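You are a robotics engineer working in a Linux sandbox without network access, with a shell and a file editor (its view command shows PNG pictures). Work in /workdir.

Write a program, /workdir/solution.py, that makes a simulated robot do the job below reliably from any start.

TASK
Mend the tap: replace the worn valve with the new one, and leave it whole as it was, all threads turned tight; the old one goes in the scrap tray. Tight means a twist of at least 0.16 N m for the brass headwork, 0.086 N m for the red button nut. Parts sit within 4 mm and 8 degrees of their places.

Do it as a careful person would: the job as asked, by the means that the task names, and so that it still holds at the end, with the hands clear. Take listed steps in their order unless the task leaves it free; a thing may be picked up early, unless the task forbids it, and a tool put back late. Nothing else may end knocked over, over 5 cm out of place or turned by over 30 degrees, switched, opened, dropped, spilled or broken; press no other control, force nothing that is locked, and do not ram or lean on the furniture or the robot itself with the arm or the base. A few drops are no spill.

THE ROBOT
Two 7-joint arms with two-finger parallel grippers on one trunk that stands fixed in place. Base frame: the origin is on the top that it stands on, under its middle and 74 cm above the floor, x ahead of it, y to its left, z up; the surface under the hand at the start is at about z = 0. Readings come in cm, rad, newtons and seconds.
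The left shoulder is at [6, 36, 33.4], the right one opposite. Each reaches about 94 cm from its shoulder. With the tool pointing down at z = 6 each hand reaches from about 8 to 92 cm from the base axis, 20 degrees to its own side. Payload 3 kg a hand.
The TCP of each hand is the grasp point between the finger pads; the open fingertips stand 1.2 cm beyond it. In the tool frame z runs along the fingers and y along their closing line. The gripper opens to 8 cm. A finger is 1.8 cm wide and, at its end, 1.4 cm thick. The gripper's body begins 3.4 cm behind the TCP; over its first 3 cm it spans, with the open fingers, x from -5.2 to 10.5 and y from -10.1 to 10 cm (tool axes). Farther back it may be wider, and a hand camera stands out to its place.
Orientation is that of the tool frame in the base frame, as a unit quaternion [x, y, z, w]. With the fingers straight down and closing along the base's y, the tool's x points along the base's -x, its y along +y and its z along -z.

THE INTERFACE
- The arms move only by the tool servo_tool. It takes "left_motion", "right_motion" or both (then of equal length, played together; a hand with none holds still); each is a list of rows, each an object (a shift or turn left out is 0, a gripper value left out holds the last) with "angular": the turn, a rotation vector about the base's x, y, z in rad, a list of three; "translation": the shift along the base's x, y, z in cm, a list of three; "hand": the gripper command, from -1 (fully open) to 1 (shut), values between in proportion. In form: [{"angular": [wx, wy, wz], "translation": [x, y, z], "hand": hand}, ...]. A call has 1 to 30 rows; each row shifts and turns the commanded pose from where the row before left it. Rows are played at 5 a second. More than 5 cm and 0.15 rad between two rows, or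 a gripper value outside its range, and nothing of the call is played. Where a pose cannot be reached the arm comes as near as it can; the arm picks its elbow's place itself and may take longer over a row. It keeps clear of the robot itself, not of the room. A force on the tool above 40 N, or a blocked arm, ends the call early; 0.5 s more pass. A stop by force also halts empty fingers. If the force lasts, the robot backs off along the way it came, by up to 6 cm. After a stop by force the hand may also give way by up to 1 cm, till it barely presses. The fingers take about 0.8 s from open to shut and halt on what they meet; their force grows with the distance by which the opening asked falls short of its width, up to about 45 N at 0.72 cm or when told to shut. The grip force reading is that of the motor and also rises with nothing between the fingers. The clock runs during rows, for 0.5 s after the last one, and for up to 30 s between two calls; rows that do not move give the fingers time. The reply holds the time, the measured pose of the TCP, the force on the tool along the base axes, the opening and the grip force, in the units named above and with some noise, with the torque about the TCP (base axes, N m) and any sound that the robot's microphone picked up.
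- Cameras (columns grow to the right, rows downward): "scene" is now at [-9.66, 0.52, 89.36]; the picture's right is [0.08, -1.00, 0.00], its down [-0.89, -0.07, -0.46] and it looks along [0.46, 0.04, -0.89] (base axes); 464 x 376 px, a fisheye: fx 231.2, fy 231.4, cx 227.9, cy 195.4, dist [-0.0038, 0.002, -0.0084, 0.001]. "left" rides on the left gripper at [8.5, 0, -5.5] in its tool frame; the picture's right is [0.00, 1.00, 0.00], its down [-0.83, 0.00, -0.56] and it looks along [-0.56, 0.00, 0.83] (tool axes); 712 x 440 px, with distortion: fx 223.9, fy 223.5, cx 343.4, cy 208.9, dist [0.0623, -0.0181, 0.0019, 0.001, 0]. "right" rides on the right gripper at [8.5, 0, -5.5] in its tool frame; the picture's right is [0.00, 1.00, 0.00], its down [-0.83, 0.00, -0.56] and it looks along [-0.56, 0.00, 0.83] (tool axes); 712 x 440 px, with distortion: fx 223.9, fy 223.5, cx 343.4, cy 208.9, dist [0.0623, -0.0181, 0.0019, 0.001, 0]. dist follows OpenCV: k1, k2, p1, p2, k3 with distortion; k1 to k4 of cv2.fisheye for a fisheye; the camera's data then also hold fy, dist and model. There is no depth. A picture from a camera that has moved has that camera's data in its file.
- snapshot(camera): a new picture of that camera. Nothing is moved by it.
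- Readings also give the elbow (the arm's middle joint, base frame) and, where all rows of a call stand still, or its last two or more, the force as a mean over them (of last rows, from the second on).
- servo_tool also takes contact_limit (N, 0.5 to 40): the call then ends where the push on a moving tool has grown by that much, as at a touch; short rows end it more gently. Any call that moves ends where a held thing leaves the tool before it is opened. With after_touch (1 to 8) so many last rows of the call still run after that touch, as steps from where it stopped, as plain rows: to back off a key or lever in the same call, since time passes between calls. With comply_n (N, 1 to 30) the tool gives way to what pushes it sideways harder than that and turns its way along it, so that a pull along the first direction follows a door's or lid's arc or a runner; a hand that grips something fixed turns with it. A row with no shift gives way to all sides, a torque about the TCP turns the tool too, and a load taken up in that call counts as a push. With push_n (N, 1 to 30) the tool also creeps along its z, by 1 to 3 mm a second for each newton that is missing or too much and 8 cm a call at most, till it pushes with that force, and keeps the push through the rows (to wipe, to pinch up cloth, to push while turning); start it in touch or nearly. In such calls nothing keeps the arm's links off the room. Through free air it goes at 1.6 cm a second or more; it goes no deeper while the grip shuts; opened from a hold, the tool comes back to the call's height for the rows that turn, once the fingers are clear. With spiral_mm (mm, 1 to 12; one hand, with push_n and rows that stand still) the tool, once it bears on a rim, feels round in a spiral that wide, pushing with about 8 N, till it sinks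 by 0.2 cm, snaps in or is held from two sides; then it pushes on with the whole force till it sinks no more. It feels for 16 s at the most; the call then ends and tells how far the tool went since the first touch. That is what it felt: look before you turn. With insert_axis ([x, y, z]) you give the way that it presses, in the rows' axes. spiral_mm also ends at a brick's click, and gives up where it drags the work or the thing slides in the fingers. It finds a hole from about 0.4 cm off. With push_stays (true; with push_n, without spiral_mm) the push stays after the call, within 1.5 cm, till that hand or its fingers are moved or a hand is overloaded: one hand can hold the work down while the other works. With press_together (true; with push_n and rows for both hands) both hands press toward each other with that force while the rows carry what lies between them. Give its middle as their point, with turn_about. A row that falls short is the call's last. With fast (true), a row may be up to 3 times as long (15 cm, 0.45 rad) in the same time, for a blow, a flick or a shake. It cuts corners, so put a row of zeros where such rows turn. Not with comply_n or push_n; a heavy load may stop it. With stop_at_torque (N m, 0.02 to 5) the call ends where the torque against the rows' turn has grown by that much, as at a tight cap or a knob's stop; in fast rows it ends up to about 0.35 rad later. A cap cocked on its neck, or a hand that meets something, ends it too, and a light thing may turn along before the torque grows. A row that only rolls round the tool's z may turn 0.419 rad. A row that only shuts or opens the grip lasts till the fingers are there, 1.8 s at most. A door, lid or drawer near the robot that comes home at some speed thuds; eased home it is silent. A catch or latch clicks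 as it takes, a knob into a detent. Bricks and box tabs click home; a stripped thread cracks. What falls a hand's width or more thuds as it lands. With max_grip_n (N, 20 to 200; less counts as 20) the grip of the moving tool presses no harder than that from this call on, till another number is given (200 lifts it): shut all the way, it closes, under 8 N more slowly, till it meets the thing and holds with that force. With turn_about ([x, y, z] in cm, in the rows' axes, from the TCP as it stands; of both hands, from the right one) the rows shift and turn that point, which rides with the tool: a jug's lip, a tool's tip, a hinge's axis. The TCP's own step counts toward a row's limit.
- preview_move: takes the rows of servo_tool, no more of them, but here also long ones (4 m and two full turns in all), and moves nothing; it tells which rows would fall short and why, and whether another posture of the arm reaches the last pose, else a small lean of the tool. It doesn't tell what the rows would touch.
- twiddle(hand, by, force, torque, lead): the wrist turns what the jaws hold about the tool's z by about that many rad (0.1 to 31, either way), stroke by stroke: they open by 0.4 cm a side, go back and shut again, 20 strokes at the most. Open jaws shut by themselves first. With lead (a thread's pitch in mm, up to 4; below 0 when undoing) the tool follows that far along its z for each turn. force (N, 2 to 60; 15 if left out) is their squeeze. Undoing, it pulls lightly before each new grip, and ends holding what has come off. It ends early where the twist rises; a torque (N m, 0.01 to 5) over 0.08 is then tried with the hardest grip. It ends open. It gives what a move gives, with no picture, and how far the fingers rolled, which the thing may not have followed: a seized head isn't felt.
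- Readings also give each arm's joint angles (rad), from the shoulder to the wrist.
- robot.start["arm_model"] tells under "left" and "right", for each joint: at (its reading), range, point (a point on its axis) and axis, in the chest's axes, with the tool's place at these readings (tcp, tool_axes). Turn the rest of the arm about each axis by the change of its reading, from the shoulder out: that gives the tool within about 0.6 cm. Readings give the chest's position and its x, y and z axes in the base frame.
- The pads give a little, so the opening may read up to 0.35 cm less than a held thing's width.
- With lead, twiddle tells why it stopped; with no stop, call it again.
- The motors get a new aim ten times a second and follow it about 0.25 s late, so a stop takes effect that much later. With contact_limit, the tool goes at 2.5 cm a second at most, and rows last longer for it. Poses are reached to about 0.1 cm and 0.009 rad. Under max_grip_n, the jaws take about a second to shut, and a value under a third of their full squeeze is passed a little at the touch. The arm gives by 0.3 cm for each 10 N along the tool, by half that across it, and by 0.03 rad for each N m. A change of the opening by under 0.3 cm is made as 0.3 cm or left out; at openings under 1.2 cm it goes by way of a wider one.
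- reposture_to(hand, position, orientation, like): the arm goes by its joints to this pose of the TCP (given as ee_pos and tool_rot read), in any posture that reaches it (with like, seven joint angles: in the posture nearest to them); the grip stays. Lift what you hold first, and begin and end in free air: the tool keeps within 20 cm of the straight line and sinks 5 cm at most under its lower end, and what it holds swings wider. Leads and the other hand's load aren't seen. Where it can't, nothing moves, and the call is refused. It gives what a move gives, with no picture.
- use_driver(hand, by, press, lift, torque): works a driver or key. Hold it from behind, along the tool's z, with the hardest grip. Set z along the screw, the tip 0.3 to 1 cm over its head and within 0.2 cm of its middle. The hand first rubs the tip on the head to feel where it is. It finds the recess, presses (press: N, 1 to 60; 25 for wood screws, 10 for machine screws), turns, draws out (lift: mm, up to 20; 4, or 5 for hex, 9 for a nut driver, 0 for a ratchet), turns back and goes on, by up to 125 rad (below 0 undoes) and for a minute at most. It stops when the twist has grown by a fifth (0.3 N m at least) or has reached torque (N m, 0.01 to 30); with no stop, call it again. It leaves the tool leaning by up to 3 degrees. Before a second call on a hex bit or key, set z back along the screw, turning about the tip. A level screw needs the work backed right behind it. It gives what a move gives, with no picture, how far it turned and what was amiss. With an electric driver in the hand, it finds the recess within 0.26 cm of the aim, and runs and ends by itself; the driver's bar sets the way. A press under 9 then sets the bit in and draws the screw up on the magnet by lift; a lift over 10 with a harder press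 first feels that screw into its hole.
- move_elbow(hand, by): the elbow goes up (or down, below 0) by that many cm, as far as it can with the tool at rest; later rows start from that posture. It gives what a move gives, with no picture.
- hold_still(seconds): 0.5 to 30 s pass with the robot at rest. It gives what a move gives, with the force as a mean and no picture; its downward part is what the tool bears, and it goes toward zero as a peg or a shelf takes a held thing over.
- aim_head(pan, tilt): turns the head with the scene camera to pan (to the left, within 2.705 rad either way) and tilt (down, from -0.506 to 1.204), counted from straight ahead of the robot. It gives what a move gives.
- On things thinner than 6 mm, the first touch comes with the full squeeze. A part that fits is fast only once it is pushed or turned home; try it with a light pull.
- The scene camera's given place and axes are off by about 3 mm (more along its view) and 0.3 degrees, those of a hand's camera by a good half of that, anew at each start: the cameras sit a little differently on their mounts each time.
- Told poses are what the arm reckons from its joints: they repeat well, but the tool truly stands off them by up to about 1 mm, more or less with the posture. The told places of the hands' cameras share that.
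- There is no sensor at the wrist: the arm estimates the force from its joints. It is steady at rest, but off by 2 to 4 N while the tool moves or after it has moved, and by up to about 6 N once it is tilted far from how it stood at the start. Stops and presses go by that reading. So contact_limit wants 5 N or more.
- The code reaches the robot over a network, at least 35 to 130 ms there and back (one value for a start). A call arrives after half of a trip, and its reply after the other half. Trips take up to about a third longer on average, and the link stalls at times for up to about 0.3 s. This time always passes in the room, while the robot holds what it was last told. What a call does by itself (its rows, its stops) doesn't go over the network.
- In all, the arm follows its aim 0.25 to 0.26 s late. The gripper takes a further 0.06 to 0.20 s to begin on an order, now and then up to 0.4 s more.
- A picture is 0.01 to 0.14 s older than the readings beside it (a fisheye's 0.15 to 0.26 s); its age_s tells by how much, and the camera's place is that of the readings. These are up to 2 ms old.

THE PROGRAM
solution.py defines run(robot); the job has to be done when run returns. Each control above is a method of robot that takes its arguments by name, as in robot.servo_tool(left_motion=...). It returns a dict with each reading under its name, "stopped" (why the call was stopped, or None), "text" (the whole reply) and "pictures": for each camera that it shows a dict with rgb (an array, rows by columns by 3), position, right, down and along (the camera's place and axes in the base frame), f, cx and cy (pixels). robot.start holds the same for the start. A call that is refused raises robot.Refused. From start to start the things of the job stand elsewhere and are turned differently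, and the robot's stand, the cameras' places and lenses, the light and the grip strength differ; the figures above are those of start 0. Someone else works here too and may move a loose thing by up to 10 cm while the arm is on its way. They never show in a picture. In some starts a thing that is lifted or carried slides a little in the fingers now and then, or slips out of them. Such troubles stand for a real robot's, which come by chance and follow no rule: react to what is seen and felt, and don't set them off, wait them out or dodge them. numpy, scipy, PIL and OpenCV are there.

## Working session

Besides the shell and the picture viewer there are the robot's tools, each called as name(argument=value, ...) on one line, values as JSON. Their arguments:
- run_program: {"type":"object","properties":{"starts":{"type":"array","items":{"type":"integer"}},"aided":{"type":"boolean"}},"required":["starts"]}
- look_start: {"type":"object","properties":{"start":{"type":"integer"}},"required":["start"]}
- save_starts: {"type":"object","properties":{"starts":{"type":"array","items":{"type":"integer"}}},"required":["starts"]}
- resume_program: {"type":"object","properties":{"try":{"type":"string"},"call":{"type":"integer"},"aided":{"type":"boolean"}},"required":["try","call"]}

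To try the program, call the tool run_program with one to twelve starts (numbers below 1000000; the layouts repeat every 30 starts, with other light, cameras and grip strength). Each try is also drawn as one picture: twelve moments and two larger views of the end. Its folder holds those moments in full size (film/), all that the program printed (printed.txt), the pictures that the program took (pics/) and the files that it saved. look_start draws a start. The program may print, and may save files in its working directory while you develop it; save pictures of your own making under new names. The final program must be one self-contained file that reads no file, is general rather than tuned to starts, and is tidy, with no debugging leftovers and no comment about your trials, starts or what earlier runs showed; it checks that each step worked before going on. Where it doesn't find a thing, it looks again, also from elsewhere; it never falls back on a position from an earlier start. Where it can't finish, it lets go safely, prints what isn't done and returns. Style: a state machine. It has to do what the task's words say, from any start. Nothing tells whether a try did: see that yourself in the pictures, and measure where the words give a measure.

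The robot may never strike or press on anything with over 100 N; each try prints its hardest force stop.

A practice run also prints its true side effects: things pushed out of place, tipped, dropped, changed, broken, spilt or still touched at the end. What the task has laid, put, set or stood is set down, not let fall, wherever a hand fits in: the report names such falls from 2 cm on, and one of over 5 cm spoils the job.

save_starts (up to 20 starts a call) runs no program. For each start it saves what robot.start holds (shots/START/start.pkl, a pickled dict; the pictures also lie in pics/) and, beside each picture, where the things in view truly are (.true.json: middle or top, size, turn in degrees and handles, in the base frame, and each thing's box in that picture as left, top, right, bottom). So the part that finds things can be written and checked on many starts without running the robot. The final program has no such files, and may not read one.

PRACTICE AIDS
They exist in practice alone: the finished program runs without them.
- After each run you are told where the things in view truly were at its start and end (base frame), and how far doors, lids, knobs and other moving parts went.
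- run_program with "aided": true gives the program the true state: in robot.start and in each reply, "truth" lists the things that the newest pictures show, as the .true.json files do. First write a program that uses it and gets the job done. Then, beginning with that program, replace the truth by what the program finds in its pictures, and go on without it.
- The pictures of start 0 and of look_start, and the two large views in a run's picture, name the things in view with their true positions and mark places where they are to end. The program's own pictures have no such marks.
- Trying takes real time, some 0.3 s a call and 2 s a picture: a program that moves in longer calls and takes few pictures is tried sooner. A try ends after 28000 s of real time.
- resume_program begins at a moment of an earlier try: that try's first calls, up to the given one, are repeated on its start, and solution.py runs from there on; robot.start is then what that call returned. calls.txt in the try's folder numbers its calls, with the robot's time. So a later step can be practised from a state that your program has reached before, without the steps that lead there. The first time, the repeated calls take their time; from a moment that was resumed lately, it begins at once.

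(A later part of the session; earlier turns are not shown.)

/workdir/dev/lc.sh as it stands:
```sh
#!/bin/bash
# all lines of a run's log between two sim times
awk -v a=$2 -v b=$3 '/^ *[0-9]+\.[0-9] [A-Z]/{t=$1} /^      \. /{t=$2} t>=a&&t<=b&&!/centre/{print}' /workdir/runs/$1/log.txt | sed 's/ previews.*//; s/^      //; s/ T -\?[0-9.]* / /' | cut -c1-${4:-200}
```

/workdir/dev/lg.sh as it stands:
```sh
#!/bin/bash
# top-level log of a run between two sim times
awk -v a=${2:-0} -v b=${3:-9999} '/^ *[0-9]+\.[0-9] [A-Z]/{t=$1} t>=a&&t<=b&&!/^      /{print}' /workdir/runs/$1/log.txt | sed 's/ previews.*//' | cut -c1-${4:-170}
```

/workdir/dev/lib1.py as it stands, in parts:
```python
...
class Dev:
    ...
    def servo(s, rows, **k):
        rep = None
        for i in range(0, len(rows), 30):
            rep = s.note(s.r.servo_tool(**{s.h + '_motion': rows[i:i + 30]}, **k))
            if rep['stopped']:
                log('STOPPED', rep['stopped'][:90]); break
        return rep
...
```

```bash
cd /workdir; for r in 031_start53 031_start31; do echo == $r; dev/lg.sh $r 0 9999 170 | grep -v "first_in_reach\|feel foot" | awk '{k=$0; sub(/^ *[0-9.]+ /,"",k); if (k!=p) print; p=k}' | head -110; done
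```

```text
== 031_start53
   0.0 SURVEY red button nut
  14.3 AIM red button nut
  29.8 TAKE red button nut
  47.0 UNSCREW red button nut
 117.0 SET_DOWN red button nut
 129.0 TAKE cross handle
   see_on_tap [20.66, -6.11, 14.35] yaw 19 tilt 0 score 0.66 | true [20.7, -6.0, 14.4] yaw -71.0 tilt 0
 146.2 SET_DOWN cross handle
   INJECTED DROP cross handle [30.42, -17.52, 17.98] lean 0.00
   TROUBLE in set_down : injected drop
 153.1 RECOVER cross handle
 159.6 FIND cross handle
   examine [30.5, -17.5] -> [30.17, -20.37, 0.65] yaw 78 tilt 180 score 1.11 | true [30.2, -20.3, 0.7] yaw -12.0 tilt 180
 178.8 TAKE spindle collar
 191.7 SET_DOWN spindle collar
 205.6 TAKE bell cover
 220.3 SET_DOWN bell cover
   INJECTED DROP bell cover [42.92, -23.23, 19.4] lean 0.00
   TROUBLE in set_down : injected drop
 228.4 RECOVER bell cover
 234.0 FIND bell cover
   examine [42.9, -23.2] -> None | true [52.6, -16.6, 1.5] yaw -76.0 tilt 0
   examine [25.7, -8.0] -> None | true [52.6, -16.6, 1.5] yaw -76.0 tilt 0
   examine [24.3, -12.0] -> [23.71, -10.7, 4.35] yaw 109 tilt 90 score 0.43 | true [52.6, -16.6, 1.5] yaw -76.0 tilt 0
   examine [53.2, -16.8] -> [52.54, -16.67, 1.5] yaw 0 tilt 0 score 0.83 | true [52.6, -16.6, 1.5] yaw -76.0 tilt 0
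 262.2 TAKE brass headwork
 276.4 UNSCREW brass headwork
 324.8 SET_DOWN brass headwork
 338.4 TAKE worn valve
 351.9 SET_DOWN worn valve
   TROUBLE in set_down : the hand cannot get there
 390.2 RECOVER worn valve
 395.2 SET_DOWN worn valve
 484.2 FIND worn valve
   examine [24.4, -26.3] -> [23.96, -26.63, 2.05] yaw -4 tilt 0 score 0.86 | true [24.0, -26.6, 2.1] yaw 139.0 tilt 0
 494.3 FIND new valve
   examine [17.5, 26.0] -> [17.46, 25.72, 2.55] yaw 1 tilt 0 score 0.72 | true [17.5, 25.8, 2.6] yaw -91.0 tilt 0
 498.8 PICK new valve
 522.7 SET_DOWN new valve
 543.5 FIND new valve
   examine [36.8, -35.9] -> [36.96, -35.79, 1.65] yaw 1 tilt 0 score 0.73 | true [37.0, -35.8, 1.7] yaw -67.0 tilt 0
 546.8 PICK new valve
   TROUBLE in pick : it is not between the fingers
 556.1 RECOVER new valve
 563.6 FIND new valve
   examine [37.0, -35.8] -> None | true [31.8, -34.6, 1.7] yaw -63.0 tilt 0
   examine [31.8, -34.5] -> [31.76, -34.64, 1.65] yaw 3 tilt 0 score 0.70 | true [31.8, -34.6, 1.7] yaw -63.0 tilt 0
 583.5 PICK new valve
 601.3 FIT new valve
   TROUBLE in fit : the hand cannot get there
 601.3 RECOVER new valve
 609.5 SET_DOWN new valve
 626.8 FIND new valve
   examine [37.8, -36.9] -> [37.8, -36.92, 1.65] yaw 3 tilt 0 score 0.75 | true [37.9, -36.9, 1.7] yaw -63.0 tilt 0
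 630.5 PICK new valve
 646.3 FIT new valve
   TROUBLE in fit : stopped in row 4 (right hand): the held thing left the tool; the commanded pose is now the measured one
 648.2 RECOVER new valve
 658.1 FIND new valve
   examine [37.9, -37.0] -> [36.28, -40.25, 0.77] yaw 245 tilt 107 score 0.58 | true [36.4, -40.1, 0.7] yaw -10.0 tilt 107
 670.9 PICK new valve
 682.5 SET_DOWN new valve
 705.7 FIND new valve
   examine [36.8, -37.9] -> [36.59, -37.68, 1.65] yaw -2 tilt 0 score 0.76 | true [36.6, -37.6, 1.7] yaw 171.0 tilt 0
 709.8 PICK new valve
 725.3 FIT new valve
 737.1 CHECK new valve
 747.9 FIND brass headwork
   examine [42.8, -24.9] -> [42.88, -24.97, 3.35] yaw 102 tilt 0 score 0.48 | true [43.0, -24.9, 3.3] yaw -77.0 tilt 0
 760.3 PICK brass headwork
 783.9 FIT brass headwork
   contact [20.7, -6.0, 12.8] yaw 35.0 tilt 0 wanted 19 axis [20.74, -6.05]
 796.1 SCREW brass headwork
 838.0 TIGHTEN_HEADWORK brass headwork
   see_on_tap [20.71, -6.02, 12.25] yaw 32 tilt 0 score 0.60 | true [20.8, -6.0, 12.3] yaw 32.0 tilt 0
   see_on_tap [20.7, -6.06, 12.25] yaw 33 tilt 0 score 0.58 | true [20.8, -6.0, 12.3] yaw 32.0 tilt 0
   INJECTED square error 60
 889.7 CHECK brass headwork
 897.1 FIND bell cover
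   examine [52.5, -16.7] -> [52.51, -16.65, 1.5] yaw 1 tilt 0 score 0.85 | true [52.6, -16.6, 1.5] yaw -76.0 tilt 0
 901.6 PICK bell cover
 913.2 SET_DOWN bell cover
   TROUBLE in set_down : stopped in row 4 (right hand): the held thing left the tool; the commanded pose is now the measured one
 914.9 RECOVER bell cover
 920.9 FIND bell cover
   examine [52.5, -16.6] -> None | true [58.2, -14.1, 1.5] yaw -59.0 tilt 180
   examine [25.9, -8.0] -> None | true [58.2, -14.1, 1.5] yaw -59.0 tilt 180
   examine [24.4, -12.0] -> None | true [58.2, -14.1, 1.5] yaw -59.0 tilt 180
   examine [17.4, 26.0] -> None | true [58.2, -14.1, 1.5] yaw -59.0 tilt 180
   examine [59.8, -15.6] -> [58.31, -14.18, 1.5] yaw 9 tilt 0 score 0.69 | true [58.2, -14.1, 1.5] yaw -59.0 tilt 180
 982.7 PICK bell cover
   TROUBLE in pick : the hand cannot get there
 982.7 RECOVER bell cover
 996.4 FIND bell cover
   examine [58.3, -14.2] -> [58.17, -14.16, 1.5] yaw 0 tilt 180 score 0.85 | true [58.2, -14.1, 1.5] yaw -59.0 tilt 180
1002.8 PICK bell cover
   TROUBLE in pick : the hand cannot get there
1002.8 RECOVER bell cover
1014.5 FIND bell cover
   examine [58.2, -14.2] -> [58.18, -14.18, 1.5] yaw 0 tilt 180 score 0.88 | true [58.2, -14.1, 1.5] yaw -59.0 tilt 180
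1018.2 PICK bell cover
   TROUBLE in pick : the hand cannot get there
1018.2 RECOVER bell cover
1030.2 FIND bell cover
   examine [58.2, -14.2] -> [58.22, -14.17, 1.5] yaw 0 tilt 180 score 0.88 | true [58.2, -14.1, 1.5] yaw -59.0 tilt 180
1033.6 PICK bell cover
   TROUBLE in pick : the hand cannot get there
1033.6 RECOVER bell cover
1044.8 FIND bell cover
   examine [58.2, -14.2] -> [58.2, -14.16, 1.5] yaw -1 tilt 180 score 0.88 | true [58.2, -14.1, 1.5] yaw -59.0 tilt 180
== 031_start31
   0.0 SURVEY red button nut
  10.8 AIM red button nut
  25.4 TAKE red button nut
  42.2 UNSCREW red button nut
 110.2 SET_DOWN red button nut
 123.9 TAKE cross handle
   see_on_tap [21.43, 12.82, 14.35] yaw 77 tilt 0 score 0.48 | true [21.5, 12.8, 14.4] yaw -103.0 tilt 0
 138.9 SET_DOWN cross handle
 152.5 TAKE spindle collar
 166.3 SET_DOWN spindle collar
   INJECTED DROP spindle collar [41.46, -8.86, 11.31] lean -0.79
   TROUBLE in set_down : injected drop
 175.8 RECOVER spindle collar
 182.0 FIND spindle collar
   examine [41.5, -8.8] -> None | true [21.5, 12.8, 13.1] yaw -103.0 tilt 0 (old)
   examine [61.6, -30.8] -> [61.71, -30.68, 0.6] yaw 1 tilt 0 score 0.38 | true [62.1, -30.9, 1.0] yaw -18.0 tilt 90
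   examine [24.0, 15.5] -> None | true [62.1, -30.9, 1.0] yaw -18.0 tilt 90 (old)
   examine [21.5, 19.6] -> None | true [62.1, -30.9, 1.0] yaw -18.0 tilt 90 (old)
   examine [24.8, -21.3] -> None | true [62.1, -30.9, 1.0] yaw -18.0 tilt 90 (old)
   examine [13.9, 16.3] -> None | true [62.1, -30.9, 1.0] yaw -18.0 tilt 90 (old)
 264.9 TAKE bell cover
 279.4 SET_DOWN bell cover
 293.5 TAKE brass headwork
 309.4 UNSCREW brass headwork
 356.0 SET_DOWN brass headwork
   INJECTED DROP brass headwork [35.56, -14.45, 15.94] lean 0.00
   TROUBLE in set_down : injected drop
 362.5 RECOVER brass headwork
 371.3 FIND brass headwork
   examine [35.6, -14.5] -> None | true [34.1, -7.5, 1.0] yaw 15.0 tilt 103
   examine [34.1, -9.7] -> None | true [34.1, -7.5, 1.0] yaw 15.0 tilt 103
   examine [43.4, -11.0] -> None | true [34.1, -7.5, 1.0] yaw 15.0 tilt 103
   examine [25.7, -21.2] -> None | true [34.1, -7.5, 1.0] yaw 15.0 tilt 103
   examine [18.6, -10.5] -> None | true [34.1, -7.5, 1.0] yaw 15.0 tilt 103
   examine [21.5, 19.4] -> None | true [34.1, -7.5, 1.0] yaw 15.0 tilt 103
   examine [25.0, 20.2] -> None | true [34.1, -7.5, 1.0] yaw 15.0 tilt 103 (old)
   examine [26.3, 6.0] -> None | true [34.1, -7.5, 1.0] yaw 15.0 tilt 103
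   examine [27.4, 10.9] -> None | true [34.1, -7.5, 1.0] yaw 15.0 tilt 103
   examine [13.5, 11.6] -> None | true [34.1, -7.5, 1.0] yaw 15.0 tilt 103 (old)
   examine [54.5, -2.7] -> None | true [34.1, -7.5, 1.0] yaw 15.0 tilt 103
   examine [11.3, -41.6] -> None | true [34.1, -7.5, 1.0] yaw 15.0 tilt 103
   examine [5.8, -27.6] -> None | true [34.1, -7.5, 1.0] yaw 15.0 tilt 103
   TROUBLE in find : it is nowhere to be seen
 455.7 RECOVER brass headwork
 465.6 FIND brass headwork
   examine [34.1, -9.7] -> None | true [34.1, -7.5, 1.0] yaw 15.0 tilt 103
   examine [21.5, 19.6] -> None | true [34.1, -7.5, 1.0] yaw 15.0 tilt 103
   examine [43.6, -11.0] -> None | true [34.1, -7.5, 1.0] yaw 15.0 tilt 103
   examine [13.3, 11.6] -> None | true [34.1, -7.5, 1.0] yaw 15.0 tilt 103 (old)
   examine [27.7, 12.4] -> None | true [34.1, -7.5, 1.0] yaw 15.0 tilt 103
   examine [26.3, 6.2] -> None | true [34.1, -7.5, 1.0] yaw 15.0 tilt 103
   examine [9.8, 12.7] -> None | true [34.1, -7.5, 1.0] yaw 15.0 tilt 103 (old)
   examine [7.7, 14.2] -> None | true [34.1, -7.5, 1.0] yaw 15.0 tilt 103 (old)
   examine [6.0, 27.8] -> None | true [34.1, -7.5, 1.0] yaw 15.0 tilt 103 (old)
   TROUBLE in find : it is nowhere to be seen
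 536.7 GIVE_UP brass headwork
 542.4 FINISH brass headwork
END 551.7 troubles {'spindle collar': 1, 'brass headwork': 13}
```

```bash
cd /workdir; ls runs/031_start53 | grep -v "\.pk" ; grep -l "left the tool" runs/*/log.txt | wc -l; ls -d runs/*/ | wc -l; for f in runs/0{2,3}*/log.txt; do n=$(grep -c "servo.*left the tool" $f); [ $n -gt 0 ] && echo $f $n; done; cat runs/031_start53/printed.txt | tail -20
```

```text
calls.txt
film
film.png
log.txt
pics
printed.txt
solution.py
11
70
runs/025_start33/log.txt 1
runs/025_start44/log.txt 1
runs/029_start41/log.txt 1
runs/029_start44/log.txt 1
runs/029_start56/log.txt 1
runs/031_start37/log.txt 1
runs/031_start42/log.txt 2
runs/031_start53/log.txt 2
cross handle: injected drop
bell cover: injected drop
bell cover: looking for it
worn valve: the hand cannot get there
new valve: it is not between the fingers
new valve: looking for it
new valve: the hand cannot get there
new valve: stopped in row 4 (right hand): the held thing left the tool; the commanded pose is now the measured one
bell cover: stopped in row 4 (right hand): the held thing left the tool; the commanded pose is now the measured one
bell cover: looking for it
bell cover: the hand cannot get there
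bell cover: the hand cannot get there
bell cover: the hand cannot get there
bell cover: the hand cannot get there
bell cover: the hand cannot get there
bell cover: the hand cannot get there
bell cover: the hand cannot get there
bell cover: the hand cannot get there
bell cover: the hand cannot get there
Not done: the bell cover is not fitted, the spindle collar is not fitted, the cross handle is not fitted, the red button nut is not fitted
```

```bash
cd /workdir; for r in 031_start34 031_start37 031_start38; do echo == $r; dev/lg.sh $r 0 9999 170 | grep -v "first_in_reach\|feel foot" | awk '{k=$0; sub(/^ *[0-9.]+ /,"",k); if (k!=p) print; p=k}' | head -60 | tail -52; done
```

```text
== 031_start34
   INJECTED DROP cross handle [36.06, -9.57, 17.98] lean 0.00
   TROUBLE in set_down : injected drop
 158.4 RECOVER cross handle
 163.4 FIND cross handle
   examine [36.0, -9.5] -> [35.72, -10.67, 0.65] yaw 26 tilt 0 score 0.56 | true [35.7, -10.6, 0.7] yaw -153.0 tilt 0
 175.4 TAKE spindle collar
 189.9 SET_DOWN spindle collar
 203.5 TAKE bell cover
 217.6 SET_DOWN bell cover
   INJECTED DROP bell cover [37.07, -11.7, 11.1] lean -0.87
   TROUBLE in set_down : injected drop
 228.2 RECOVER bell cover
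 234.5 FIND bell cover
   examine [37.0, -11.7] -> None | true [36.9, -11.9, 2.2] yaw -77.0 tilt 21
   examine [34.8, 17.4] -> None | true [36.9, -11.9, 2.2] yaw -77.0 tilt 21
   examine [32.7, 11.1] -> None | true [36.9, -11.9, 2.2] yaw -77.0 tilt 21
   examine [36.5, 12.9] -> None | true [36.9, -11.9, 2.2] yaw -77.0 tilt 21
   examine [25.6, -22.5] -> None | true [36.9, -11.9, 2.2] yaw -77.0 tilt 21
   examine [34.9, 7.8] -> None | true [36.9, -11.9, 2.2] yaw -77.0 tilt 21
   examine [38.9, 16.7] -> None | true [36.9, -11.9, 2.2] yaw -77.0 tilt 21
   examine [6.1, -27.8] -> None | true [36.9, -11.9, 2.2] yaw -77.0 tilt 21
   examine [11.6, -41.5] -> None | true [36.9, -11.9, 2.2] yaw -77.0 tilt 21
   examine [24.2, 24.6] -> None | true [36.9, -11.9, 2.2] yaw -77.0 tilt 21
   examine [27.4, 30.6] -> None | true [36.9, -11.9, 2.2] yaw -77.0 tilt 21
   TROUBLE in find : it is nowhere to be seen
 411.7 RECOVER bell cover
 424.2 FIND bell cover
   examine [35.0, 17.6] -> None | true [36.9, -11.9, 2.2] yaw -77.0 tilt 21
   examine [32.6, 11.5] -> None | true [36.9, -11.9, 2.2] yaw -77.0 tilt 21
   examine [36.6, 12.5] -> None | true [36.9, -11.9, 2.2] yaw -77.0 tilt 21
   examine [30.7, 22.9] -> None | true [36.9, -11.9, 2.2] yaw -77.0 tilt 21
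   examine [31.2, 28.8] -> None | true [36.9, -11.9, 2.2] yaw -77.0 tilt 21
   examine [33.8, 31.2] -> None | true [36.9, -11.9, 2.2] yaw -77.0 tilt 21
   examine [16.3, -14.1] -> None | true [36.9, -11.9, 2.2] yaw -77.0 tilt 21
   examine [35.2, 8.6] -> None | true [36.9, -11.9, 2.2] yaw -77.0 tilt 21
   examine [38.9, 16.9] -> None | true [36.9, -11.9, 2.2] yaw -77.0 tilt 21
   examine [24.2, 24.6] -> None | true [36.9, -11.9, 2.2] yaw -77.0 tilt 21
   examine [27.4, 30.7] -> [26.46, 32.49, 2.95] yaw 181 tilt 90 score 0.44 | true [36.9, -11.9, 2.2] yaw -77.0 tilt 21
   examine [27.8, 36.1] -> [26.44, 33.15, 2.05] yaw 180 tilt 90 score 0.45 | true [36.9, -11.9, 2.2] yaw -77.0 tilt 21
 615.0 TAKE brass headwork
 633.8 UNSCREW brass headwork
 679.9 SET_DOWN brass headwork
 693.1 TAKE worn valve
 707.3 SET_DOWN worn valve
   INJECTED DROP worn valve [25.48, -12.4, 15.4] lean 0.00
   TROUBLE in set_down : injected drop
 714.7 RECOVER worn valve
 720.9 FIND worn valve
   examine [25.5, -12.3] -> [25.65, -12.17, 2.05] yaw 0 tilt 0 score 0.73 | true [25.6, -12.3, 2.1] yaw -113.0 tilt 0
 724.4 PICK worn valve
   TROUBLE in pick : it is not between the fingers
 734.3 RECOVER worn valve
== 031_start37
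   INJECTED DROP cross handle [35.48, -8.09, 17.98] lean 0.00
   TROUBLE in set_down : injected drop
 156.9 RECOVER cross handle
 162.0 FIND cross handle
   examine [35.5, -8.2] -> None | true [39.5, -6.8, 0.7] yaw -18.0 tilt 180
   examine [39.3, -6.8] -> [39.6, -6.75, 0.65] yaw 71 tilt 180 score 0.76 | true [39.5, -6.8, 0.7] yaw -18.0 tilt 180
 192.6 TAKE spindle collar
 207.1 SET_DOWN spindle collar
 224.3 TAKE bell cover
   TROUBLE in take : stopped in row 3 (right hand): the held thing left the tool; the commanded pose is now the measured one
 237.5 RECOVER bell cover
 251.4 TAKE bell cover
 263.1 SET_DOWN bell cover
   INJECTED DROP bell cover [34.49, -7.71, 9.44] lean -0.79
   TROUBLE in set_down : injected drop
 274.6 RECOVER bell cover
 280.9 FIND bell cover
   examine [34.5, -7.8] -> [31.54, -8.34, 1.5] yaw 0 tilt 180 score 0.59 | true [31.5, -8.6, 1.7] yaw -110.0 tilt 171 (old)
 292.3 TAKE brass headwork
 304.6 UNSCREW brass headwork
 351.5 SET_DOWN brass headwork
 371.9 TAKE worn valve
 384.2 SET_DOWN worn valve
   INJECTED DROP worn valve [24.75, -6.38, 6.0] lean -0.95
   TROUBLE in set_down : injected drop
 394.3 RECOVER worn valve
 403.9 FIND worn valve
   examine [24.8, -6.4] -> None | true -
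   examine [30.2, -4.2] -> [31.31, -3.65, 0.77] yaw 22 tilt 107 score 0.48 | true -
   examine [24.6, 19.0] -> None | true -
   examine [23.9, 26.0] -> None | true -
 454.0 PICK worn valve
   TROUBLE in pick : the hand cannot get there
 454.0 RECOVER worn valve
 461.4 FIND worn valve
   examine [31.3, -3.7] -> [31.25, -3.65, 0.77] yaw 21 tilt 107 score 0.50 | true -
 469.8 PICK worn valve
   TROUBLE in pick : the hand cannot get there
 469.8 RECOVER worn valve
 476.1 FIND worn valve
   examine [31.3, -3.6] -> [31.28, -3.66, 0.77] yaw 22 tilt 107 score 0.58 | true -
 485.7 PICK worn valve
   TROUBLE in pick : the hand cannot get there
 485.7 RECOVER worn valve
 492.0 FIND worn valve
   examine [31.3, -3.7] -> [31.24, -3.65, 0.77] yaw 21 tilt 107 score 0.48 | true -
 500.4 PICK worn valve
   TROUBLE in pick : the hand cannot get there
 500.4 RECOVER worn valve
 506.8 FIND worn valve
   examine [31.2, -3.6] -> [31.3, -3.65, 0.77] yaw 382 tilt 107 score 0.59 | true -
 516.4 PICK worn valve
== 031_start38
   INJECTED DROP cross handle [36.35, 0.48, 17.98] lean 0.00
   TROUBLE in set_down : injected drop
 146.4 RECOVER cross handle
 152.4 FIND cross handle
   examine [36.4, 0.5] -> [35.97, -0.5, 0.65] yaw 26 tilt 0 score 0.67 | true [35.9, -0.5, 0.7] yaw -63.0 tilt 0
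 155.4 TAKE spindle collar
 169.1 SET_DOWN spindle collar
 182.7 TAKE bell cover
 196.7 SET_DOWN bell cover
   INJECTED DROP bell cover [43.54, -4.07, 6.0] lean -0.74
   TROUBLE in set_down : injected drop
 207.3 RECOVER bell cover
 215.2 FIND bell cover
   examine [43.5, -4.0] -> [46.11, -3.54, 1.5] yaw 1 tilt 0 score 0.58 | true [46.0, -3.5, 1.5] yaw -42.0 tilt 0
 217.1 TAKE brass headwork
 232.3 UNSCREW brass headwork
 279.4 SET_DOWN brass headwork
 297.6 TAKE worn valve
 311.3 SET_DOWN worn valve
   INJECTED DROP worn valve [28.47, -5.41, 6.0] lean -0.65
   TROUBLE in set_down : injected drop
 320.5 RECOVER worn valve
 328.3 FIND worn valve
   examine [28.4, -5.4] -> None | true [34.9, -3.8, 0.7] yaw -84.0 tilt 107
   examine [33.8, -4.1] -> [35.05, -3.91, 0.77] yaw 12 tilt 107 score 0.51 | true [34.9, -3.8, 0.7] yaw -84.0 tilt 107
 359.6 PICK worn valve
   TROUBLE in pick : the hand cannot get there
 359.6 RECOVER worn valve
 366.1 FIND worn valve
   examine [35.0, -3.9] -> [35.04, -3.87, 0.77] yaw 373 tilt 107 score 0.59 | true [34.9, -3.8, 0.7] yaw -84.0 tilt 107
 374.6 PICK worn valve
   TROUBLE in pick : the hand cannot get there
 374.6 RECOVER worn valve
 380.8 FIND worn valve
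   examine [35.0, -3.9] -> [35.05, -3.9, 0.77] yaw 12 tilt 107 score 0.50 | true [34.9, -3.8, 0.7] yaw -84.0 tilt 107
 390.0 PICK worn valve
   TROUBLE in pick : the hand cannot get there
 390.0 RECOVER worn valve
 396.3 FIND worn valve
   examine [35.1, -3.9] -> [35.04, -3.89, 0.77] yaw 374 tilt 107 score 0.58 | true [34.9, -3.8, 0.7] yaw -84.0 tilt 107
 404.7 PICK worn valve
   TROUBLE in pick : the hand cannot get there
 404.7 RECOVER worn valve
 410.8 FIND worn valve
   examine [35.0, -3.9] -> [35.03, -3.9, 0.77] yaw 12 tilt 107 score 0.54 | true [34.9, -3.8, 0.7] yaw -84.0 tilt 107
 419.2 PICK worn valve
   TROUBLE in pick : the hand cannot get there
 419.2 RECOVER worn valve
 425.5 FIND worn valve
   examine [35.0, -3.9] -> [35.02, -3.88, 0.77] yaw 373 tilt 107 score 0.62 | true [34.9, -3.8, 0.7] yaw -84.0 tilt 107
 433.9 PICK worn valve
   TROUBLE in pick : the hand cannot get there
```

```bash
cd /workdir; ls -d runs/02[4-9]* runs/03* | wc -l; for f in runs/0{2,3}*/log.txt; do awk -v f=$f '/^ *[0-9]+\.[0-9] [A-Z]/{st=$2" "$3" "$4" "$5} /^      \. /{ if ($0 ~ /left the tool/) {print f, st; print "   ", substr(pp,1,110); print "   ", substr(p,1,110); print "   ", substr($0,1,150)}; pp=p; p=$0}' $f; done | sed 's/      \. //'; grep -c "slipped out" runs/0{2,3}*/log.txt | grep -v ":0"
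```

```text
38
runs/025_start33/log.txt FIND worn valve previews
    1175.9 servo 1  {'contact_limit': 7} [25.59, 16.08, 17.32] F [-1.8, 0.8, -1.1] T -0.2 w 1.75 q [0.9, 0
    1177.5 servo 4  {'contact_limit': 6} [25.6, 16.08, 17.32] F [-2.5, 0.0, -0.9] T -0.23 w 1.75 q [0.9, 0
    1178.5 servo 1   [25.62, 16.1, 18.22] F [-1.2, -0.3, -0.6] T -0.19 w 0.7 q [0.9, 0.2, 0.3, 2.2, -0.1, 0.7, -0.2] stopped in row 1 (right hand)
runs/025_start44/log.txt SET_DOWN bell cover previews
     230.8 servo 3   [29.28, 20.59, 13.84] F [0.0, 1.0, -1.2] T -0.16 w 3.84 q [1.0, 0.5, 0.2, 2.0, -0.1, 
     232.0 servo 2   [29.29, 20.55, 19.36] F [-2.0, 1.2, -1.3] T -0.24 w 3.84 q [1.0, 0.4, 0.2, 2.0, -0.1,
     234.8 servo 10   [46.36, -9.24, 19.38] F [-0.6, 2.2, -1.5] T -0.15 w 2.69 q [0.6, 0.0, 0.0, 2.4, 0.0, 0.7, -1.7] stopped in row 10 (right han
runs/029_start41/log.txt SET_DOWN spindle collar previews
     179.5 servo 5   [31.78, 7.79, 17.97] F [-0.6, 0.8, -0.5] T 0.07 w 2.0 q [0.7, 0.1, 0.4, 2.4, -0.1, 0.
     180.6 servo 3   [31.85, 7.8, 8.7] F [-0.2, -0.1, 0.7] T -0.01 w 2.0 q [0.7, 0.4, 0.3, 2.4, -0.2, 0.5,
     182.8 servo 12  {'contact_limit': 9} [31.77, 7.85, 4.24] F [-0.5, 0.8, 0.3] T -0.03 w 1.22 q [0.7, 0.5, 0.3, 2.3, -0.3, 0.4, -0.6] stopped in
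runs/029_start44/log.txt FIT red button nut
     704.7 servo 1 [1.0] {'max_grip_n': 22} [31.55, 6.7, 1.39] F [-1.2, 0.9, -0.2] T -0.14 w 1.83 q [1.0, 
     705.9 servo 3   [31.53, 6.67, 2.92] F [-0.9, 2.8, -1.1] T -0.16 w 1.83 q [1.0, 0.5, 0.0, 2.4, -0.1, 0
     707.4 servo 5   [31.47, 6.66, 13.84] F [-1.9, 3.2, -0.5] T -0.2 w 0.11 q [0.9, 0.2, 0.1, 2.4, -0.0, 0.6, -1.3] stopped in row 4 (right hand):
runs/029_start56/log.txt RECOVER brass headwork previews
     442.6 servo 7  {'contact_limit': 8} [31.23, 9.45, 13.25] F [2.1, 2.3, -6.2] T 0.02 w 1.76 q [0.9, 0.2
     443.5 servo 1  {'contact_limit': 8} [31.24, 9.45, 13.35] F [1.3, 1.9, -5.3] T 0.04 w 1.71 q [0.9, 0.2
     444.5 servo 3   [31.24, 9.46, 14.74] F [2.1, 1.0, -0.3] T -0.01 w 1.05 q [0.9, 0.2, 0.2, 2.3, -0.1, 0.6, 1.8] stopped in row 3 (right hand): 
runs/031_start37/log.txt TAKE bell cover previews
     234.6 servo 5  {'contact_limit': 9} [22.97, 15.98, 12.37] F [-0.2, 0.5, 0.7] T 0.43 w 5.38 q [1.0, 0.
     236.3 servo 1 [1.0] {'max_grip_n': 22} [22.93, 15.91, 12.37] F [-0.2, -0.3, 0.0] T 0.43 w 3.95 q [1.0
     237.5 servo 3   [22.97, 15.87, 13.86] F [-0.1, 0.1, -0.8] T 0.25 w 3.17 q [1.0, 0.3, 0.3, 2.2, -0.1, 0.6, -0.8] stopped in row 3 (right hand)
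runs/031_start42/log.txt TAKE bell cover previews
     402.8 servo 5  {'contact_limit': 9} [20.14, 10.07, 12.32] F [0.5, 0.0, 1.4] T 0.08 w 5.4 q [0.8, 0.2,
     404.4 servo 1 [1.0] {'max_grip_n': 22} [20.13, 10.07, 12.3] F [0.5, 0.2, 1.4] T 0.08 w 3.98 q [0.8, 0
     405.7 servo 3   [20.17, 10.06, 13.78] F [0.7, 1.8, 0.7] T -0.09 w 3.02 q [0.8, 0.2, 0.4, 2.5, -0.1, 0.5, -2.3] stopped in row 3 (right hand):
runs/031_start42/log.txt SET_DOWN brass headwork previews
     689.2 servo 1 [1.0] {'max_grip_n': 22} [42.71, -16.88, 1.44] F [0.0, 0.6, 1.9] T 0.04 w 1.05 q [0.4, 
     690.4 servo 3   [42.69, -16.88, 2.93] F [0.3, 2.0, -1.2] T -0.25 w 1.05 q [0.4, 0.4, 0.1, 2.6, 0.8, 0
     692.3 servo 3   [42.7, -16.92, 12.6] F [1.4, 0.3, -0.3] T -0.13 w 0.0 q [0.6, 0.0, -0.1, 2.7, 0.4, 0.4, -1.4] stopped in row 3 (right hand): 
runs/031_start53/log.txt FIT new valve previews
     645.1 servo 1 [1.0] {'max_grip_n': 22} [37.8, -36.99, 2.91] F [0.3, 0.7, 0.3] T 0.0 w 0.54 q [0.9, 0.
     646.3 servo 3   [37.82, -36.97, 4.43] F [-0.3, -0.3, -2.0] T -0.02 w 0.54 q [1.0, 0.3, -0.7, 2.8, 1.2
     648.2 servo 4   [37.93, -36.95, 13.71] F [0.5, 1.1, -1.4] T -0.03 w 0.0 q [2.2, 0.5, -2.0, 2.9, 0.8, 0.6, -1.2] stopped in row 4 (right hand)
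runs/031_start53/log.txt SET_DOWN bell cover previews
     912.0 servo 1 [1.0] {'max_grip_n': 22} [52.56, -16.62, 2.78] F [-0.4, 2.1, 0.1] T -0.05 w 3.84 q [0.8
     913.2 servo 3   [52.56, -16.61, 4.33] F [-0.8, 1.4, -3.9] T -0.07 w 3.84 q [0.8, 0.5, -0.4, 2.3, 1.3,
     914.9 servo 4   [52.46, -16.64, 15.24] F [1.1, 1.0, -1.9] T -0.03 w 3.08 q [0.9, 0.2, -0.5, 2.4, 0.9, 0.6, -2.0] stopped in row 4 (right hand
runs/029_start32/log.txt:1
```

```bash
cd /workdir; dev/lg.sh 031_start34 720 9999 170 | grep -v "feel foot" | head -40; dev/lc.sh 031_start34 724 800 150 | head -60
```

```text
 720.9 FIND worn valve
   first_in_reach [19.64, -13.42, 10.05] yaw 3.32 lean 0.00
   examine [25.5, -12.3] -> [25.65, -12.17, 2.05] yaw 0 tilt 0 score 0.73 | true [25.6, -12.3, 2.1] yaw -113.0 tilt 0
 724.4 PICK worn valve
   first_in_reach [25.65, -12.17, 3.3] yaw 1.96 lean 0.00
   TROUBLE in pick : it is not between the fingers
 734.3 RECOVER worn valve
 743.0 FIND new valve
   first_in_reach [26.85, 39.51, 10.55] yaw 0.79 lean 0.00
   examine [22.6, 35.3] -> [22.67, 34.94, 2.55] yaw 1 tilt 0 score 0.74 | true [22.7, 35.0, 2.6] yaw -89.0 tilt 0
 748.8 PICK new valve
   first_in_reach [22.67, 34.94, 3.8] yaw 0.79 lean 0.00
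 761.3 FIT new valve
   TROUBLE in first_in_reach : the hand cannot get there
   TROUBLE in fit : the hand cannot get there
 761.3 RECOVER new valve
 768.6 SET_DOWN new valve
   first_in_reach [50.68, -13.4, 2.9] yaw 0.78 lean 0.00
 780.6 FIND new valve
   first_in_reach [54.93, -9.16, 9.65] yaw 0.78 lean 0.00
   examine [50.7, -13.4] -> [50.64, -13.35, 1.65] yaw 0 tilt 0 score 0.70 | true [50.7, -13.3, 1.7] yaw -89.0 tilt 0
 783.1 PICK new valve
   first_in_reach [50.64, -13.35, 2.9] yaw 0.79 lean 0.00
 798.9 FIT new valve
   first_in_reach [30.78, 14.59, 11.0] yaw 2.36 lean 0.00
 810.2 CHECK new valve
 816.2 FIND brass headwork
   first_in_reach [34.43, -14.15, 11.35] yaw 2.36 lean 0.00
   examine [38.7, -18.4] -> [38.69, -18.41, 3.35] yaw 53 tilt 0 score 0.54 | true [38.6, -18.4, 3.3] yaw -124.0 tilt 0
 820.2 PICK brass headwork
   first_in_reach [38.69, -18.41, 3.6] yaw 2.36 lean 0.00
 840.7 FIT brass headwork
   first_in_reach [30.78, 14.59, 12.91] yaw 4.16 lean 0.00
   contact [30.8, 14.6, 12.8] yaw 67.0 tilt 0 wanted 67 axis [30.78, 14.59]
 853.0 SCREW brass headwork
 893.6 TIGHTEN_HEADWORK brass headwork
   first_in_reach [33.69, 19.83, 16.25] yaw 1.07 lean 0.00
   see_on_tap [30.79, 14.53, 12.25] yaw 67 tilt 0 score 0.54 | true [30.8, 14.6, 12.3] yaw 68.0 tilt 0
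   first_in_reach [33.69, 19.83, 16.25] yaw 1.07 lean 0.00
   see_on_tap [30.8, 14.53, 12.25] yaw 67 tilt 0 score 0.55 | true [30.8, 14.6, 12.3] yaw 68.0 tilt 0
.  724.4 servo 1   [19.58, -13.43, 10.05] F [0.3, 0.2, 0.6] w 7.97 q [-0.0, -1.0, 1.6, 3.0, 1.5, 1.0, -3.2] 
find_part 1 [25.65, -12.16, 2.05] yaw 0 tilt 0 score 0.73
find_part 1 [25.65, -12.17, 2.05] yaw 0 tilt 0 score 0.73
   examine [25.5, -12.3] -> [25.65, -12.17, 2.05] yaw 0 tilt 0 score 0.73 | true [25.6, -12.3, 2.1] yaw -113.0 tilt 0
 724.4 PICK worn valve
   first_in_reach [25.65, -12.17, 3.3] yaw 1.96 lean 0.00
.  729.3 servo 11 [0.4]  [25.64, -12.19, 8.98] F [-0.8, 0.8, 1.2] w 2.57 q [-0.4, -1.0, 1.7, 2.9, 1.5, 1.0, -2.0] 
.  730.0 servo 1   [25.64, -12.16, 8.28] F [-0.5, 0.6, 3.1] w 2.57 q [-0.4, -1.0, 1.7, 2.9, 1.5, 1.0, -2.0] 
.  732.6 servo 10  {'contact_limit': 9} [25.64, -12.2, 3.24] F [-0.7, -0.3, 1.2] w 2.57 q [-0.5, -1.1, 1.9, 2.8, 1.7, 1.0, -2.1] 
.  734.3 servo 1 [1.0] {'max_grip_n': 22} [25.63, -12.17, 3.25] F [-1.0, -0.4, 1.1] w 0.0 q [-0.5, -1.1, 1.9, 2.8, 1.7, 1.0, -2.1] 
   TROUBLE in pick : it is not between the fingers
 734.3 RECOVER worn valve
.  735.0 servo 1   [25.64, -12.19, 3.34] F [-0.8, -0.1, 0.7] w 0.0 q [-0.5, -1.1, 1.9, 2.8, 1.7, 1.0, -2.1] 
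.  736.2 servo 1 [0.4]  [25.63, -12.2, 3.33] F [-0.5, -0.3, 0.6] w 2.4 q [-0.5, -1.1, 1.9, 2.8, 1.7, 1.0, -2.1] 
.  738.1 servo 3   [25.67, -12.14, 8.59] F [0.1, -0.5, -0.4] w 2.4 q [-0.4, -1.0, 1.7, 2.9, 1.5, 1.0, -2.0] 
.  738.9 servo 1   [25.7, -12.12, 9.03] F [0.0, 0.5, -1.2] w 2.4 q [-0.4, -1.0, 1.7, 2.9, 1.5, 1.0, -2.0] 
.  740.6 servo 6   [25.67, -9.98, 28.05] F [-1.9, 1.2, 0.2] w 2.4 q [-0.2, -1.2, 1.0, 2.7, 0.9, 1.4, -1.8] 
.  743.0 repos 0  {'hand': 'right', 'position': [36.0, -10.0, 28.0], 'orientation': [-0.8306644949462576, 0.5567732903396846, 0.0, 0.0], 'like': [0.71
 743.0 FIND new valve
   first_in_reach [26.85, 39.51, 10.55] yaw 0.79 lean 0.00
.  747.9 servo 15 [-1.0]  [26.92, 39.49, 13.41] F [-1.0, 0.7, 0.2] w 7.97 q [1.0, 1.1, 0.5, 1.0, -0.5, 1.2, 0.7] 
.  748.8 servo 1   [26.83, 39.52, 10.55] F [-1.3, 0.1, 1.2] w 7.97 q [1.0, 1.1, 0.5, 1.0, -0.5, 1.2, 0.7] 
find_part 1 [22.66, 34.94, 2.55] yaw 1 tilt 0 score 0.74
find_part 1 [22.67, 34.94, 2.55] yaw 1 tilt 0 score 0.74
   examine [22.6, 35.3] -> [22.67, 34.94, 2.55] yaw 1 tilt 0 score 0.74 | true [22.7, 35.0, 2.6] yaw -89.0 tilt 0
 748.8 PICK new valve
   first_in_reach [22.67, 34.94, 3.8] yaw 0.79 lean 0.00
.  754.3 servo 2 [0.4]  [22.68, 34.86, 8.94] F [-0.3, 1.2, 1.6] w 5.47 q [0.7, 1.2, 1.1, 1.3, -1.1, 1.2, 1.0] 
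.  755.1 servo 1 [0.4]  [22.69, 34.87, 8.94] F [-1.3, 1.0, 1.9] w 3.47 q [0.7, 1.2, 1.1, 1.3, -1.1, 1.2, 1.0] 
.  755.8 servo 1   [22.71, 34.87, 8.2] F [-1.8, 1.0, 2.7] w 2.47 q [0.7, 1.2, 1.0, 1.3, -1.1, 1.2, 1.0] 
.  758.1 servo 9  {'contact_limit': 9} [22.67, 34.91, 3.78] F [-0.9, -0.3, 2.1] w 2.47 q [0.7, 1.3, 1.0, 1.3, -1.1, 1.1, 1.0] 
.  760.2 servo 1 [1.0] {'max_grip_n': 22} [22.66, 34.91, 3.77] F [-0.7, -0.3, 2.2] w 0.54 q [0.7, 1.3, 1.0, 1.3, -1.1, 1.1, 1.0] 
.  761.3 servo 3   [22.68, 34.92, 5.31] F [-1.8, 0.6, 0.4] w 0.54 q [0.7, 1.3, 1.0, 1.3, -1.1, 1.2, 1.0] 
 761.3 FIT new valve
   TROUBLE in first_in_reach : the hand cannot get there
   TROUBLE in fit : the hand cannot get there
 761.3 RECOVER new valve
.  764.1 servo 3   [22.65, 34.83, 10.88] F [0.1, 1.2, -0.4] w 0.54 q [0.6, 1.4, 1.3, 1.3, -1.3, 1.3, 1.1] 
.  764.8 servo 14   [22.65, 34.35, 11.1] F [0.5, 0.9, -0.9] w 0.54 q [0.6, 1.3, 1.3, 1.4, -1.3, 1.3, 1.1] 
.  768.6 repos 0  {'hand': 'right', 'position': [36.0, -10.0, 28.0], 'orientation': [-0.3799952500890605, 0.9249884377167924, 0.0, 0.0], 'like': [0.71
 768.6 SET_DOWN new valve
   first_in_reach [50.68, -13.4, 2.9] yaw 0.78 lean 0.00
.  770.7 servo 6   [50.65, -13.41, 15.34] F [0.5, 0.7, -0.2] w 0.54 q [0.6, 0.2, -0.1, 2.4, 0.0, 0.6, -0.3] 
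.  771.6 servo 2   [50.64, -13.39, 10.14] F [0.1, 0.4, 0.6] w 0.54 q [0.5, 0.3, -0.1, 2.4, 0.0, 0.5, -0.3] 
.  774.5 servo 12  {'contact_limit': 9} [50.59, -13.44, 4.33] F [-0.3, 0.0, 0.6] w 0.54 q [0.6, 0.4, -0.1, 2.4, 0.1, 0.3, -0.4] 
.  777.7 servo 16  {'contact_limit': 6} [50.69, -13.38, 2.96] F [-0.7, 0.5, 0.8] w 0.54 q [0.5, 0.5, -0.1, 2.4, 0.1, 0.3, -0.4] stopped in row 13 (rig
.  778.5 servo 1   [50.69, -13.38, 2.96] F [-0.8, 0.5, 0.6] w 0.54 q [0.5, 0.5, -0.1, 2.4, 0.1, 0.3, -0.4] 
.  779.4 servo 1 [0.4624999999999999]  [50.69, -13.38, 2.96] F [-0.8, 0.6, 0.6] w 2.14 q [0.5, 0.5, -0.1, 2.4, 0.1, 0.3, -0.4] 
.  780.6 servo 3   [50.61, -13.42, 8.56] F [-0.5, 0.9, 0.9] w 2.14 q [0.6, 0.3, -0.1, 2.4, 0.1, 0.4, -0.4] 
 780.6 FIND new valve
   first_in_reach [54.93, -9.16, 9.65] yaw 0.78 lean 0.00
.  781.4 servo 1   [50.58, -13.44, 10.68] F [-1.6, 1.5, -0.2] w 2.14 q [0.6, 0.3, -0.1, 2.4, 0.1, 0.5, -0.3] 
.  782.3 servo 2 [-1.0]  [54.87, -9.15, 10.62] F [-0.7, 0.8, 1.1] w 8.01 q [0.6, 0.4, -0.1, 2.2, 0.1, 0.6, -0.3] 
.  783.1 servo 1   [54.87, -9.12, 9.58] F [-0.2, 1.9, 0.8] w 8.01 q [0.6, 0.4, -0.1, 2.2, 0.1, 0.5, -0.3] 
find_part 1 [50.64, -13.35, 1.65] yaw 3 tilt 0 score 0.70
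find_part 1 [50.64, -13.35, 1.65] yaw 0 tilt 0 score 0.70
   examine [50.7, -13.4] -> [50.64, -13.35, 1.65] yaw 0 tilt 0 score 0.70 | true [50.7, -13.3, 1.7] yaw -89.0 tilt 0
 783.1 PICK new valve
   first_in_reach [50.64, -13.35, 2.9] yaw 0.79 lean 0.00
.  785.6 servo 1   [54.86, -9.12, 10.62] F [-1.2, 1.9, 0.5] w 8.01 q [0.6, 0.4, -0.1, 2.2, 0.1, 0.6, -0.3] 
```

```bash
cd /workdir; cat dev/t_search2.py; cat dev/pk.py; ls runs/031_start42/*.pk | head -40 | xargs -n1 basename | tr '\n' ' '; dev/lc.sh 031_start53 351 486 170 | head -30
```

```text
exec(open('/workdir/dev/t_search.py').read().split("def one")[0])
import os
def prep(job):
    run,sv,fs,later=job
    ds=[load(f) for f in fs]; err=ds[0]['error']; key=fs[0].split('_')[-1][:-3]; part=PARTS[key]
    views=[View(d['pic'],err) for d in ds]; earlier=[View(load(f)['pic'],err) for f in sv]
    room=Room(); room.tap=Place(*ds[0]['tap']); room.see_rest(earlier); room.see_tray(earlier,[35,0],45); room.see_tray(views,room.tray.xy,18)
    K=ds[-1]['known']; t=K.get(TRUE[key] if key!='valve' else 'worn valve')
    if not t or t['centre'][2]>5: return None
    loose={k:K[TRUE[k]]['centre'] for k in PARTS if k!=key and TRUE[k] in K and K[TRUE[k]]['centre'][2]<5}
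    return dict(run=run,key=key,t=t,loose=loose,err=err,pics=[v.picture for v in views],old=[v.picture for v in earlier],
                room={k:(getattr(room,k) and vars(getattr(room,k))) for k in ('tap','tray','board','tub','leaflet')},edges=(room.far_edge,room.right_edge))
def cases(pattern):
    f='/tmp/cases_%s.pk'%pattern.strip('*')
    if not os.path.exists(f):
        jobs=[j for run in sorted(glob.glob(R+pattern)) for j in tours(run.split('/')[-1])]
        with Pool(2) as p: pickle.dump([c for c in p.map(prep,jobs) if c],open(f,'wb'))
    for c in pickle.load(open(f,'rb')):
        room=Room()
        for k,v in c['room'].items(): setattr(room,k,v and Place(**v))
        room.far_edge,room.right_edge=c['edges']; room.loose={PARTS[k]:Place(np.array(v,float)) for k,v in c['loose'].items()}
        part=PARTS[c['key']]; room.stack=[p for p in room.stack if p not in room.loose and p is not part]
        yield c,room,part,[View(p,c['err']) for p in c['pics']],[View(p,c['err']) for p in c['old']],np.array(c['t']['centre'][:2])
import pickle, cv2, numpy as np, glob
def load(f):
    d = pickle.load(open(f, 'rb')); d['pic']['rgb'] = cv2.imdecode(d['pic']['rgb'], cv2.IMREAD_COLOR)
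    d['T'] = {t['name']: t for t in d['truth'] or []}
    return d
def mont(ims, cols, out='/tmp/m.png', labels=None):
    ims = [np.ascontiguousarray(i if i.ndim == 3 else np.dstack([i] * 3)).astype(np.uint8) for i in ims]
    for i, im in enumerate(ims):
        if labels: cv2.putText(im, str(labels[i]), (2, 11), 0, 0.38, (255, 255, 0), 1)
    H = max(i.shape[0] for i in ims); W = max(i.shape[1] for i in ims)
    ims = [np.pad(i, ((0, H - i.shape[0] + 1), (0, W - i.shape[1] + 1), (0, 0))) for i in ims]
    while len(ims) % cols: ims.append(ims[0] * 0)
    cv2.imwrite(out, np.vstack([np.hstack(ims[i:i + cols]) for i in range(0, len(ims), cols)])[..., ::-1])
def proj(pic, P):
    P = np.asarray(P, float) - pic['position']
    x, y, z = P @ pic['right'], P @ pic['down'], P @ pic['along']
    k = pic['dist']
    x, y = x / z, y / z; r2 = x * x + y * y
    g = 1 + k[0] * r2 + k[1] * r2**2 + k[4] * r2**3
    a = x * g + 2 * k[2] * x * y + k[3] * (r2 + 2 * x * x); b = y * g + k[2] * (r2 + 2 * y * y) + 2 * k[3] * x * y
    return np.stack([pic['cx'] + pic['f'] * a, pic['cy'] + pic['fy'] * b], -1)
FULL = {'nut': 'red button nut', 'handle': 'cross handle', 'collar': 'black spindle collar', 'cover': 'bell cover', 'headwork': 'brass headwork', 'valve': 'new valve', 'worn': 'worn valve'}
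def crop(d, P, half=60, sc=1.6):
    u = proj(d['pic'], P)
    M = np.array([[sc, 0, half * sc - u[0] * sc], [0, sc, half * sc - u[1] * sc]])
    return cv2.warpAffine(d['pic']['rgb'], M, (int(2 * half * sc),) * 2, flags=cv2.INTER_CUBIC)
001_survey_nut.pk 002_survey_nut.pk 003_survey_nut.pk 004_aim_nut.pk 005_aim_nut.pk 006_aim_nut.pk 007_aim_nut.pk 008_take_handle.pk 009_find_handle.pk 010_find_handle.pk 011_find_handle.pk 012_find_handle.pk 013_find_handle.pk 014_find_handle.pk 015_find_handle.pk 016_find_handle.pk 017_find_handle.pk 018_find_handle.pk 019_find_handle.pk 020_find_handle.pk 021_find_handle.pk 022_find_handle.pk 023_find_handle.pk 024_find_handle.pk 025_find_handle.pk 026_find_handle.pk 027_find_handle.pk 028_find_handle.pk 029_find_handle.pk 030_find_handle.pk 031_find_handle.pk 032_find_handle.pk 033_find_handle.pk 034_find_handle.pk 035_find_handle.pk 036_find_handle.pk 037_find_handle.pk 038_find_handle.pk 039_find_handle.pk 040_find_handle.pk .  351.9 servo 3   [20.78, -6.13, 12.51] F [0.6, 2.2, -1.5] w 0.54 q [1.1, -0.2, -0.0, 2.9, -0.0, 0.4, -2.2] 
 351.9 SET_DOWN worn valve
   first_in_reach [24.69, -26.01, 3.47] yaw 0.17 lean -0.25
.  386.8 servo 1   [20.76, -6.14, 15.59] F [-0.2, -1.5, -1.2] w 0.54 q [1.1, -0.3, -0.0, 2.9, -0.0, 0.5, -2.2] 
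.  390.2 servo 6   [23.03, -16.88, 15.59] F [-0.8, 1.0, -1.4] w 0.54 q [-0.1, -1.7, 1.5, 3.0, 1.5, 1.7, -3.3] 
   TROUBLE in set_down : the hand cannot get there
 390.2 RECOVER worn valve
.  391.0 servo 1   [23.04, -16.89, 15.58] F [-0.9, 1.5, -1.3] w 0.54 q [-0.1, -1.7, 1.5, 3.0, 1.5, 1.7, -3.3] 
.  392.6 servo 5   [23.04, -10.0, 27.98] F [-0.9, -0.5, -0.8] w 0.54 q [-0.2, -1.4, 1.0, 2.8, 1.0, 1.6, -3.2] 
.  395.2 repos 0  {'hand': 'right', 'position': [36.0, -10.0, 28.0], 'orientation': [-0.9963781973024367, -0.08503227587420362, 0.0, -0.0], 'like': [0.714090698612158, -0
 395.2 SET_DOWN worn valve
   first_in_reach [24.62, -25.86, 3.47] yaw 0.69 lean -0.25
.  435.5 servo 20   [24.58, -25.91, 15.58] F [0.3, 0.9, 0.0] w 0.54 q [-0.4, -1.3, 1.3, 3.0, 1.1, 1.5, -0.9] 
locate TRAY [21.74, -27.72, 2.5] yaw 94 tilt 0 score 0.84
   first_in_reach [24.63, -26.13, 3.47] yaw 0.69 lean -0.25
.  468.6 servo 1   [24.56, -26.19, 15.55] F [0.8, -0.2, -0.2] w 0.54 q [-0.4, -1.4, 1.3, 3.0, 1.1, 1.5, -1.0] 
.  469.6 servo 2   [24.56, -26.11, 10.37] F [-0.2, 0.2, 0.0] w 0.54 q [-0.5, -1.4, 1.6, 3.0, 1.4, 1.5, -1.0] 
.  472.3 servo 11  {'contact_limit': 9} [24.54, -26.17, 4.97] F [-0.7, 1.2, 0.1] w 0.54 q [-0.6, -1.3, 1.9, 3.0, 1.6, 1.4, -1.0] 
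.  475.6 servo 16  {'contact_limit': 6} [24.55, -26.14, 3.37] F [1.1, 0.1, 1.2] w 0.54 q [-0.6, -1.3, 1.9, 3.0, 1.6, 1.4, -1.1] stopped in row 13 (right hand): the force 
.  476.4 servo 1   [24.55, -26.15, 3.37] F [1.2, -0.1, 0.7] w 0.54 q [-0.6, -1.3, 1.9, 3.0, 1.6, 1.4, -1.1] 
.  477.3 servo 1 [0.4624999999999999]  [24.55, -26.15, 3.36] F [1.2, -0.2, 0.6] w 2.14 q [-0.6, -1.3, 1.9, 3.0, 1.6, 1.4, -1.1] 
.  478.5 servo 3   [24.56, -26.18, 8.75] F [0.3, 0.0, -2.4] w 2.14 q [-0.5, -1.3, 1.7, 3.0, 1.4, 1.5, -1.0] 
.  479.6 servo 2   [24.53, -26.22, 13.67] F [-0.4, 0.1, -1.4] w 2.14 q [-0.4, -1.4, 1.5, 3.0, 1.2, 1.6, -1.0] 
.  481.6 servo 7   [24.52, -10.09, 28.05] F [-2.1, -0.6, -1.0] w 2.14 q [-0.5, -1.4, 1.1, 2.6, 0.9, 1.8, -0.7] 
.  484.2 repos 0  {'hand': 'right', 'position': [36.0, -10.0, 28.0], 'orientation': [-0.33907898631550093, 0.9407579077739674, 0.0, 0.0], 'like': [0.714090698612158, -0.2
 484.2 FIND worn valve
   first_in_reach [29.01, -22.5, 10.05] yaw 0.69 lean 0.00
```

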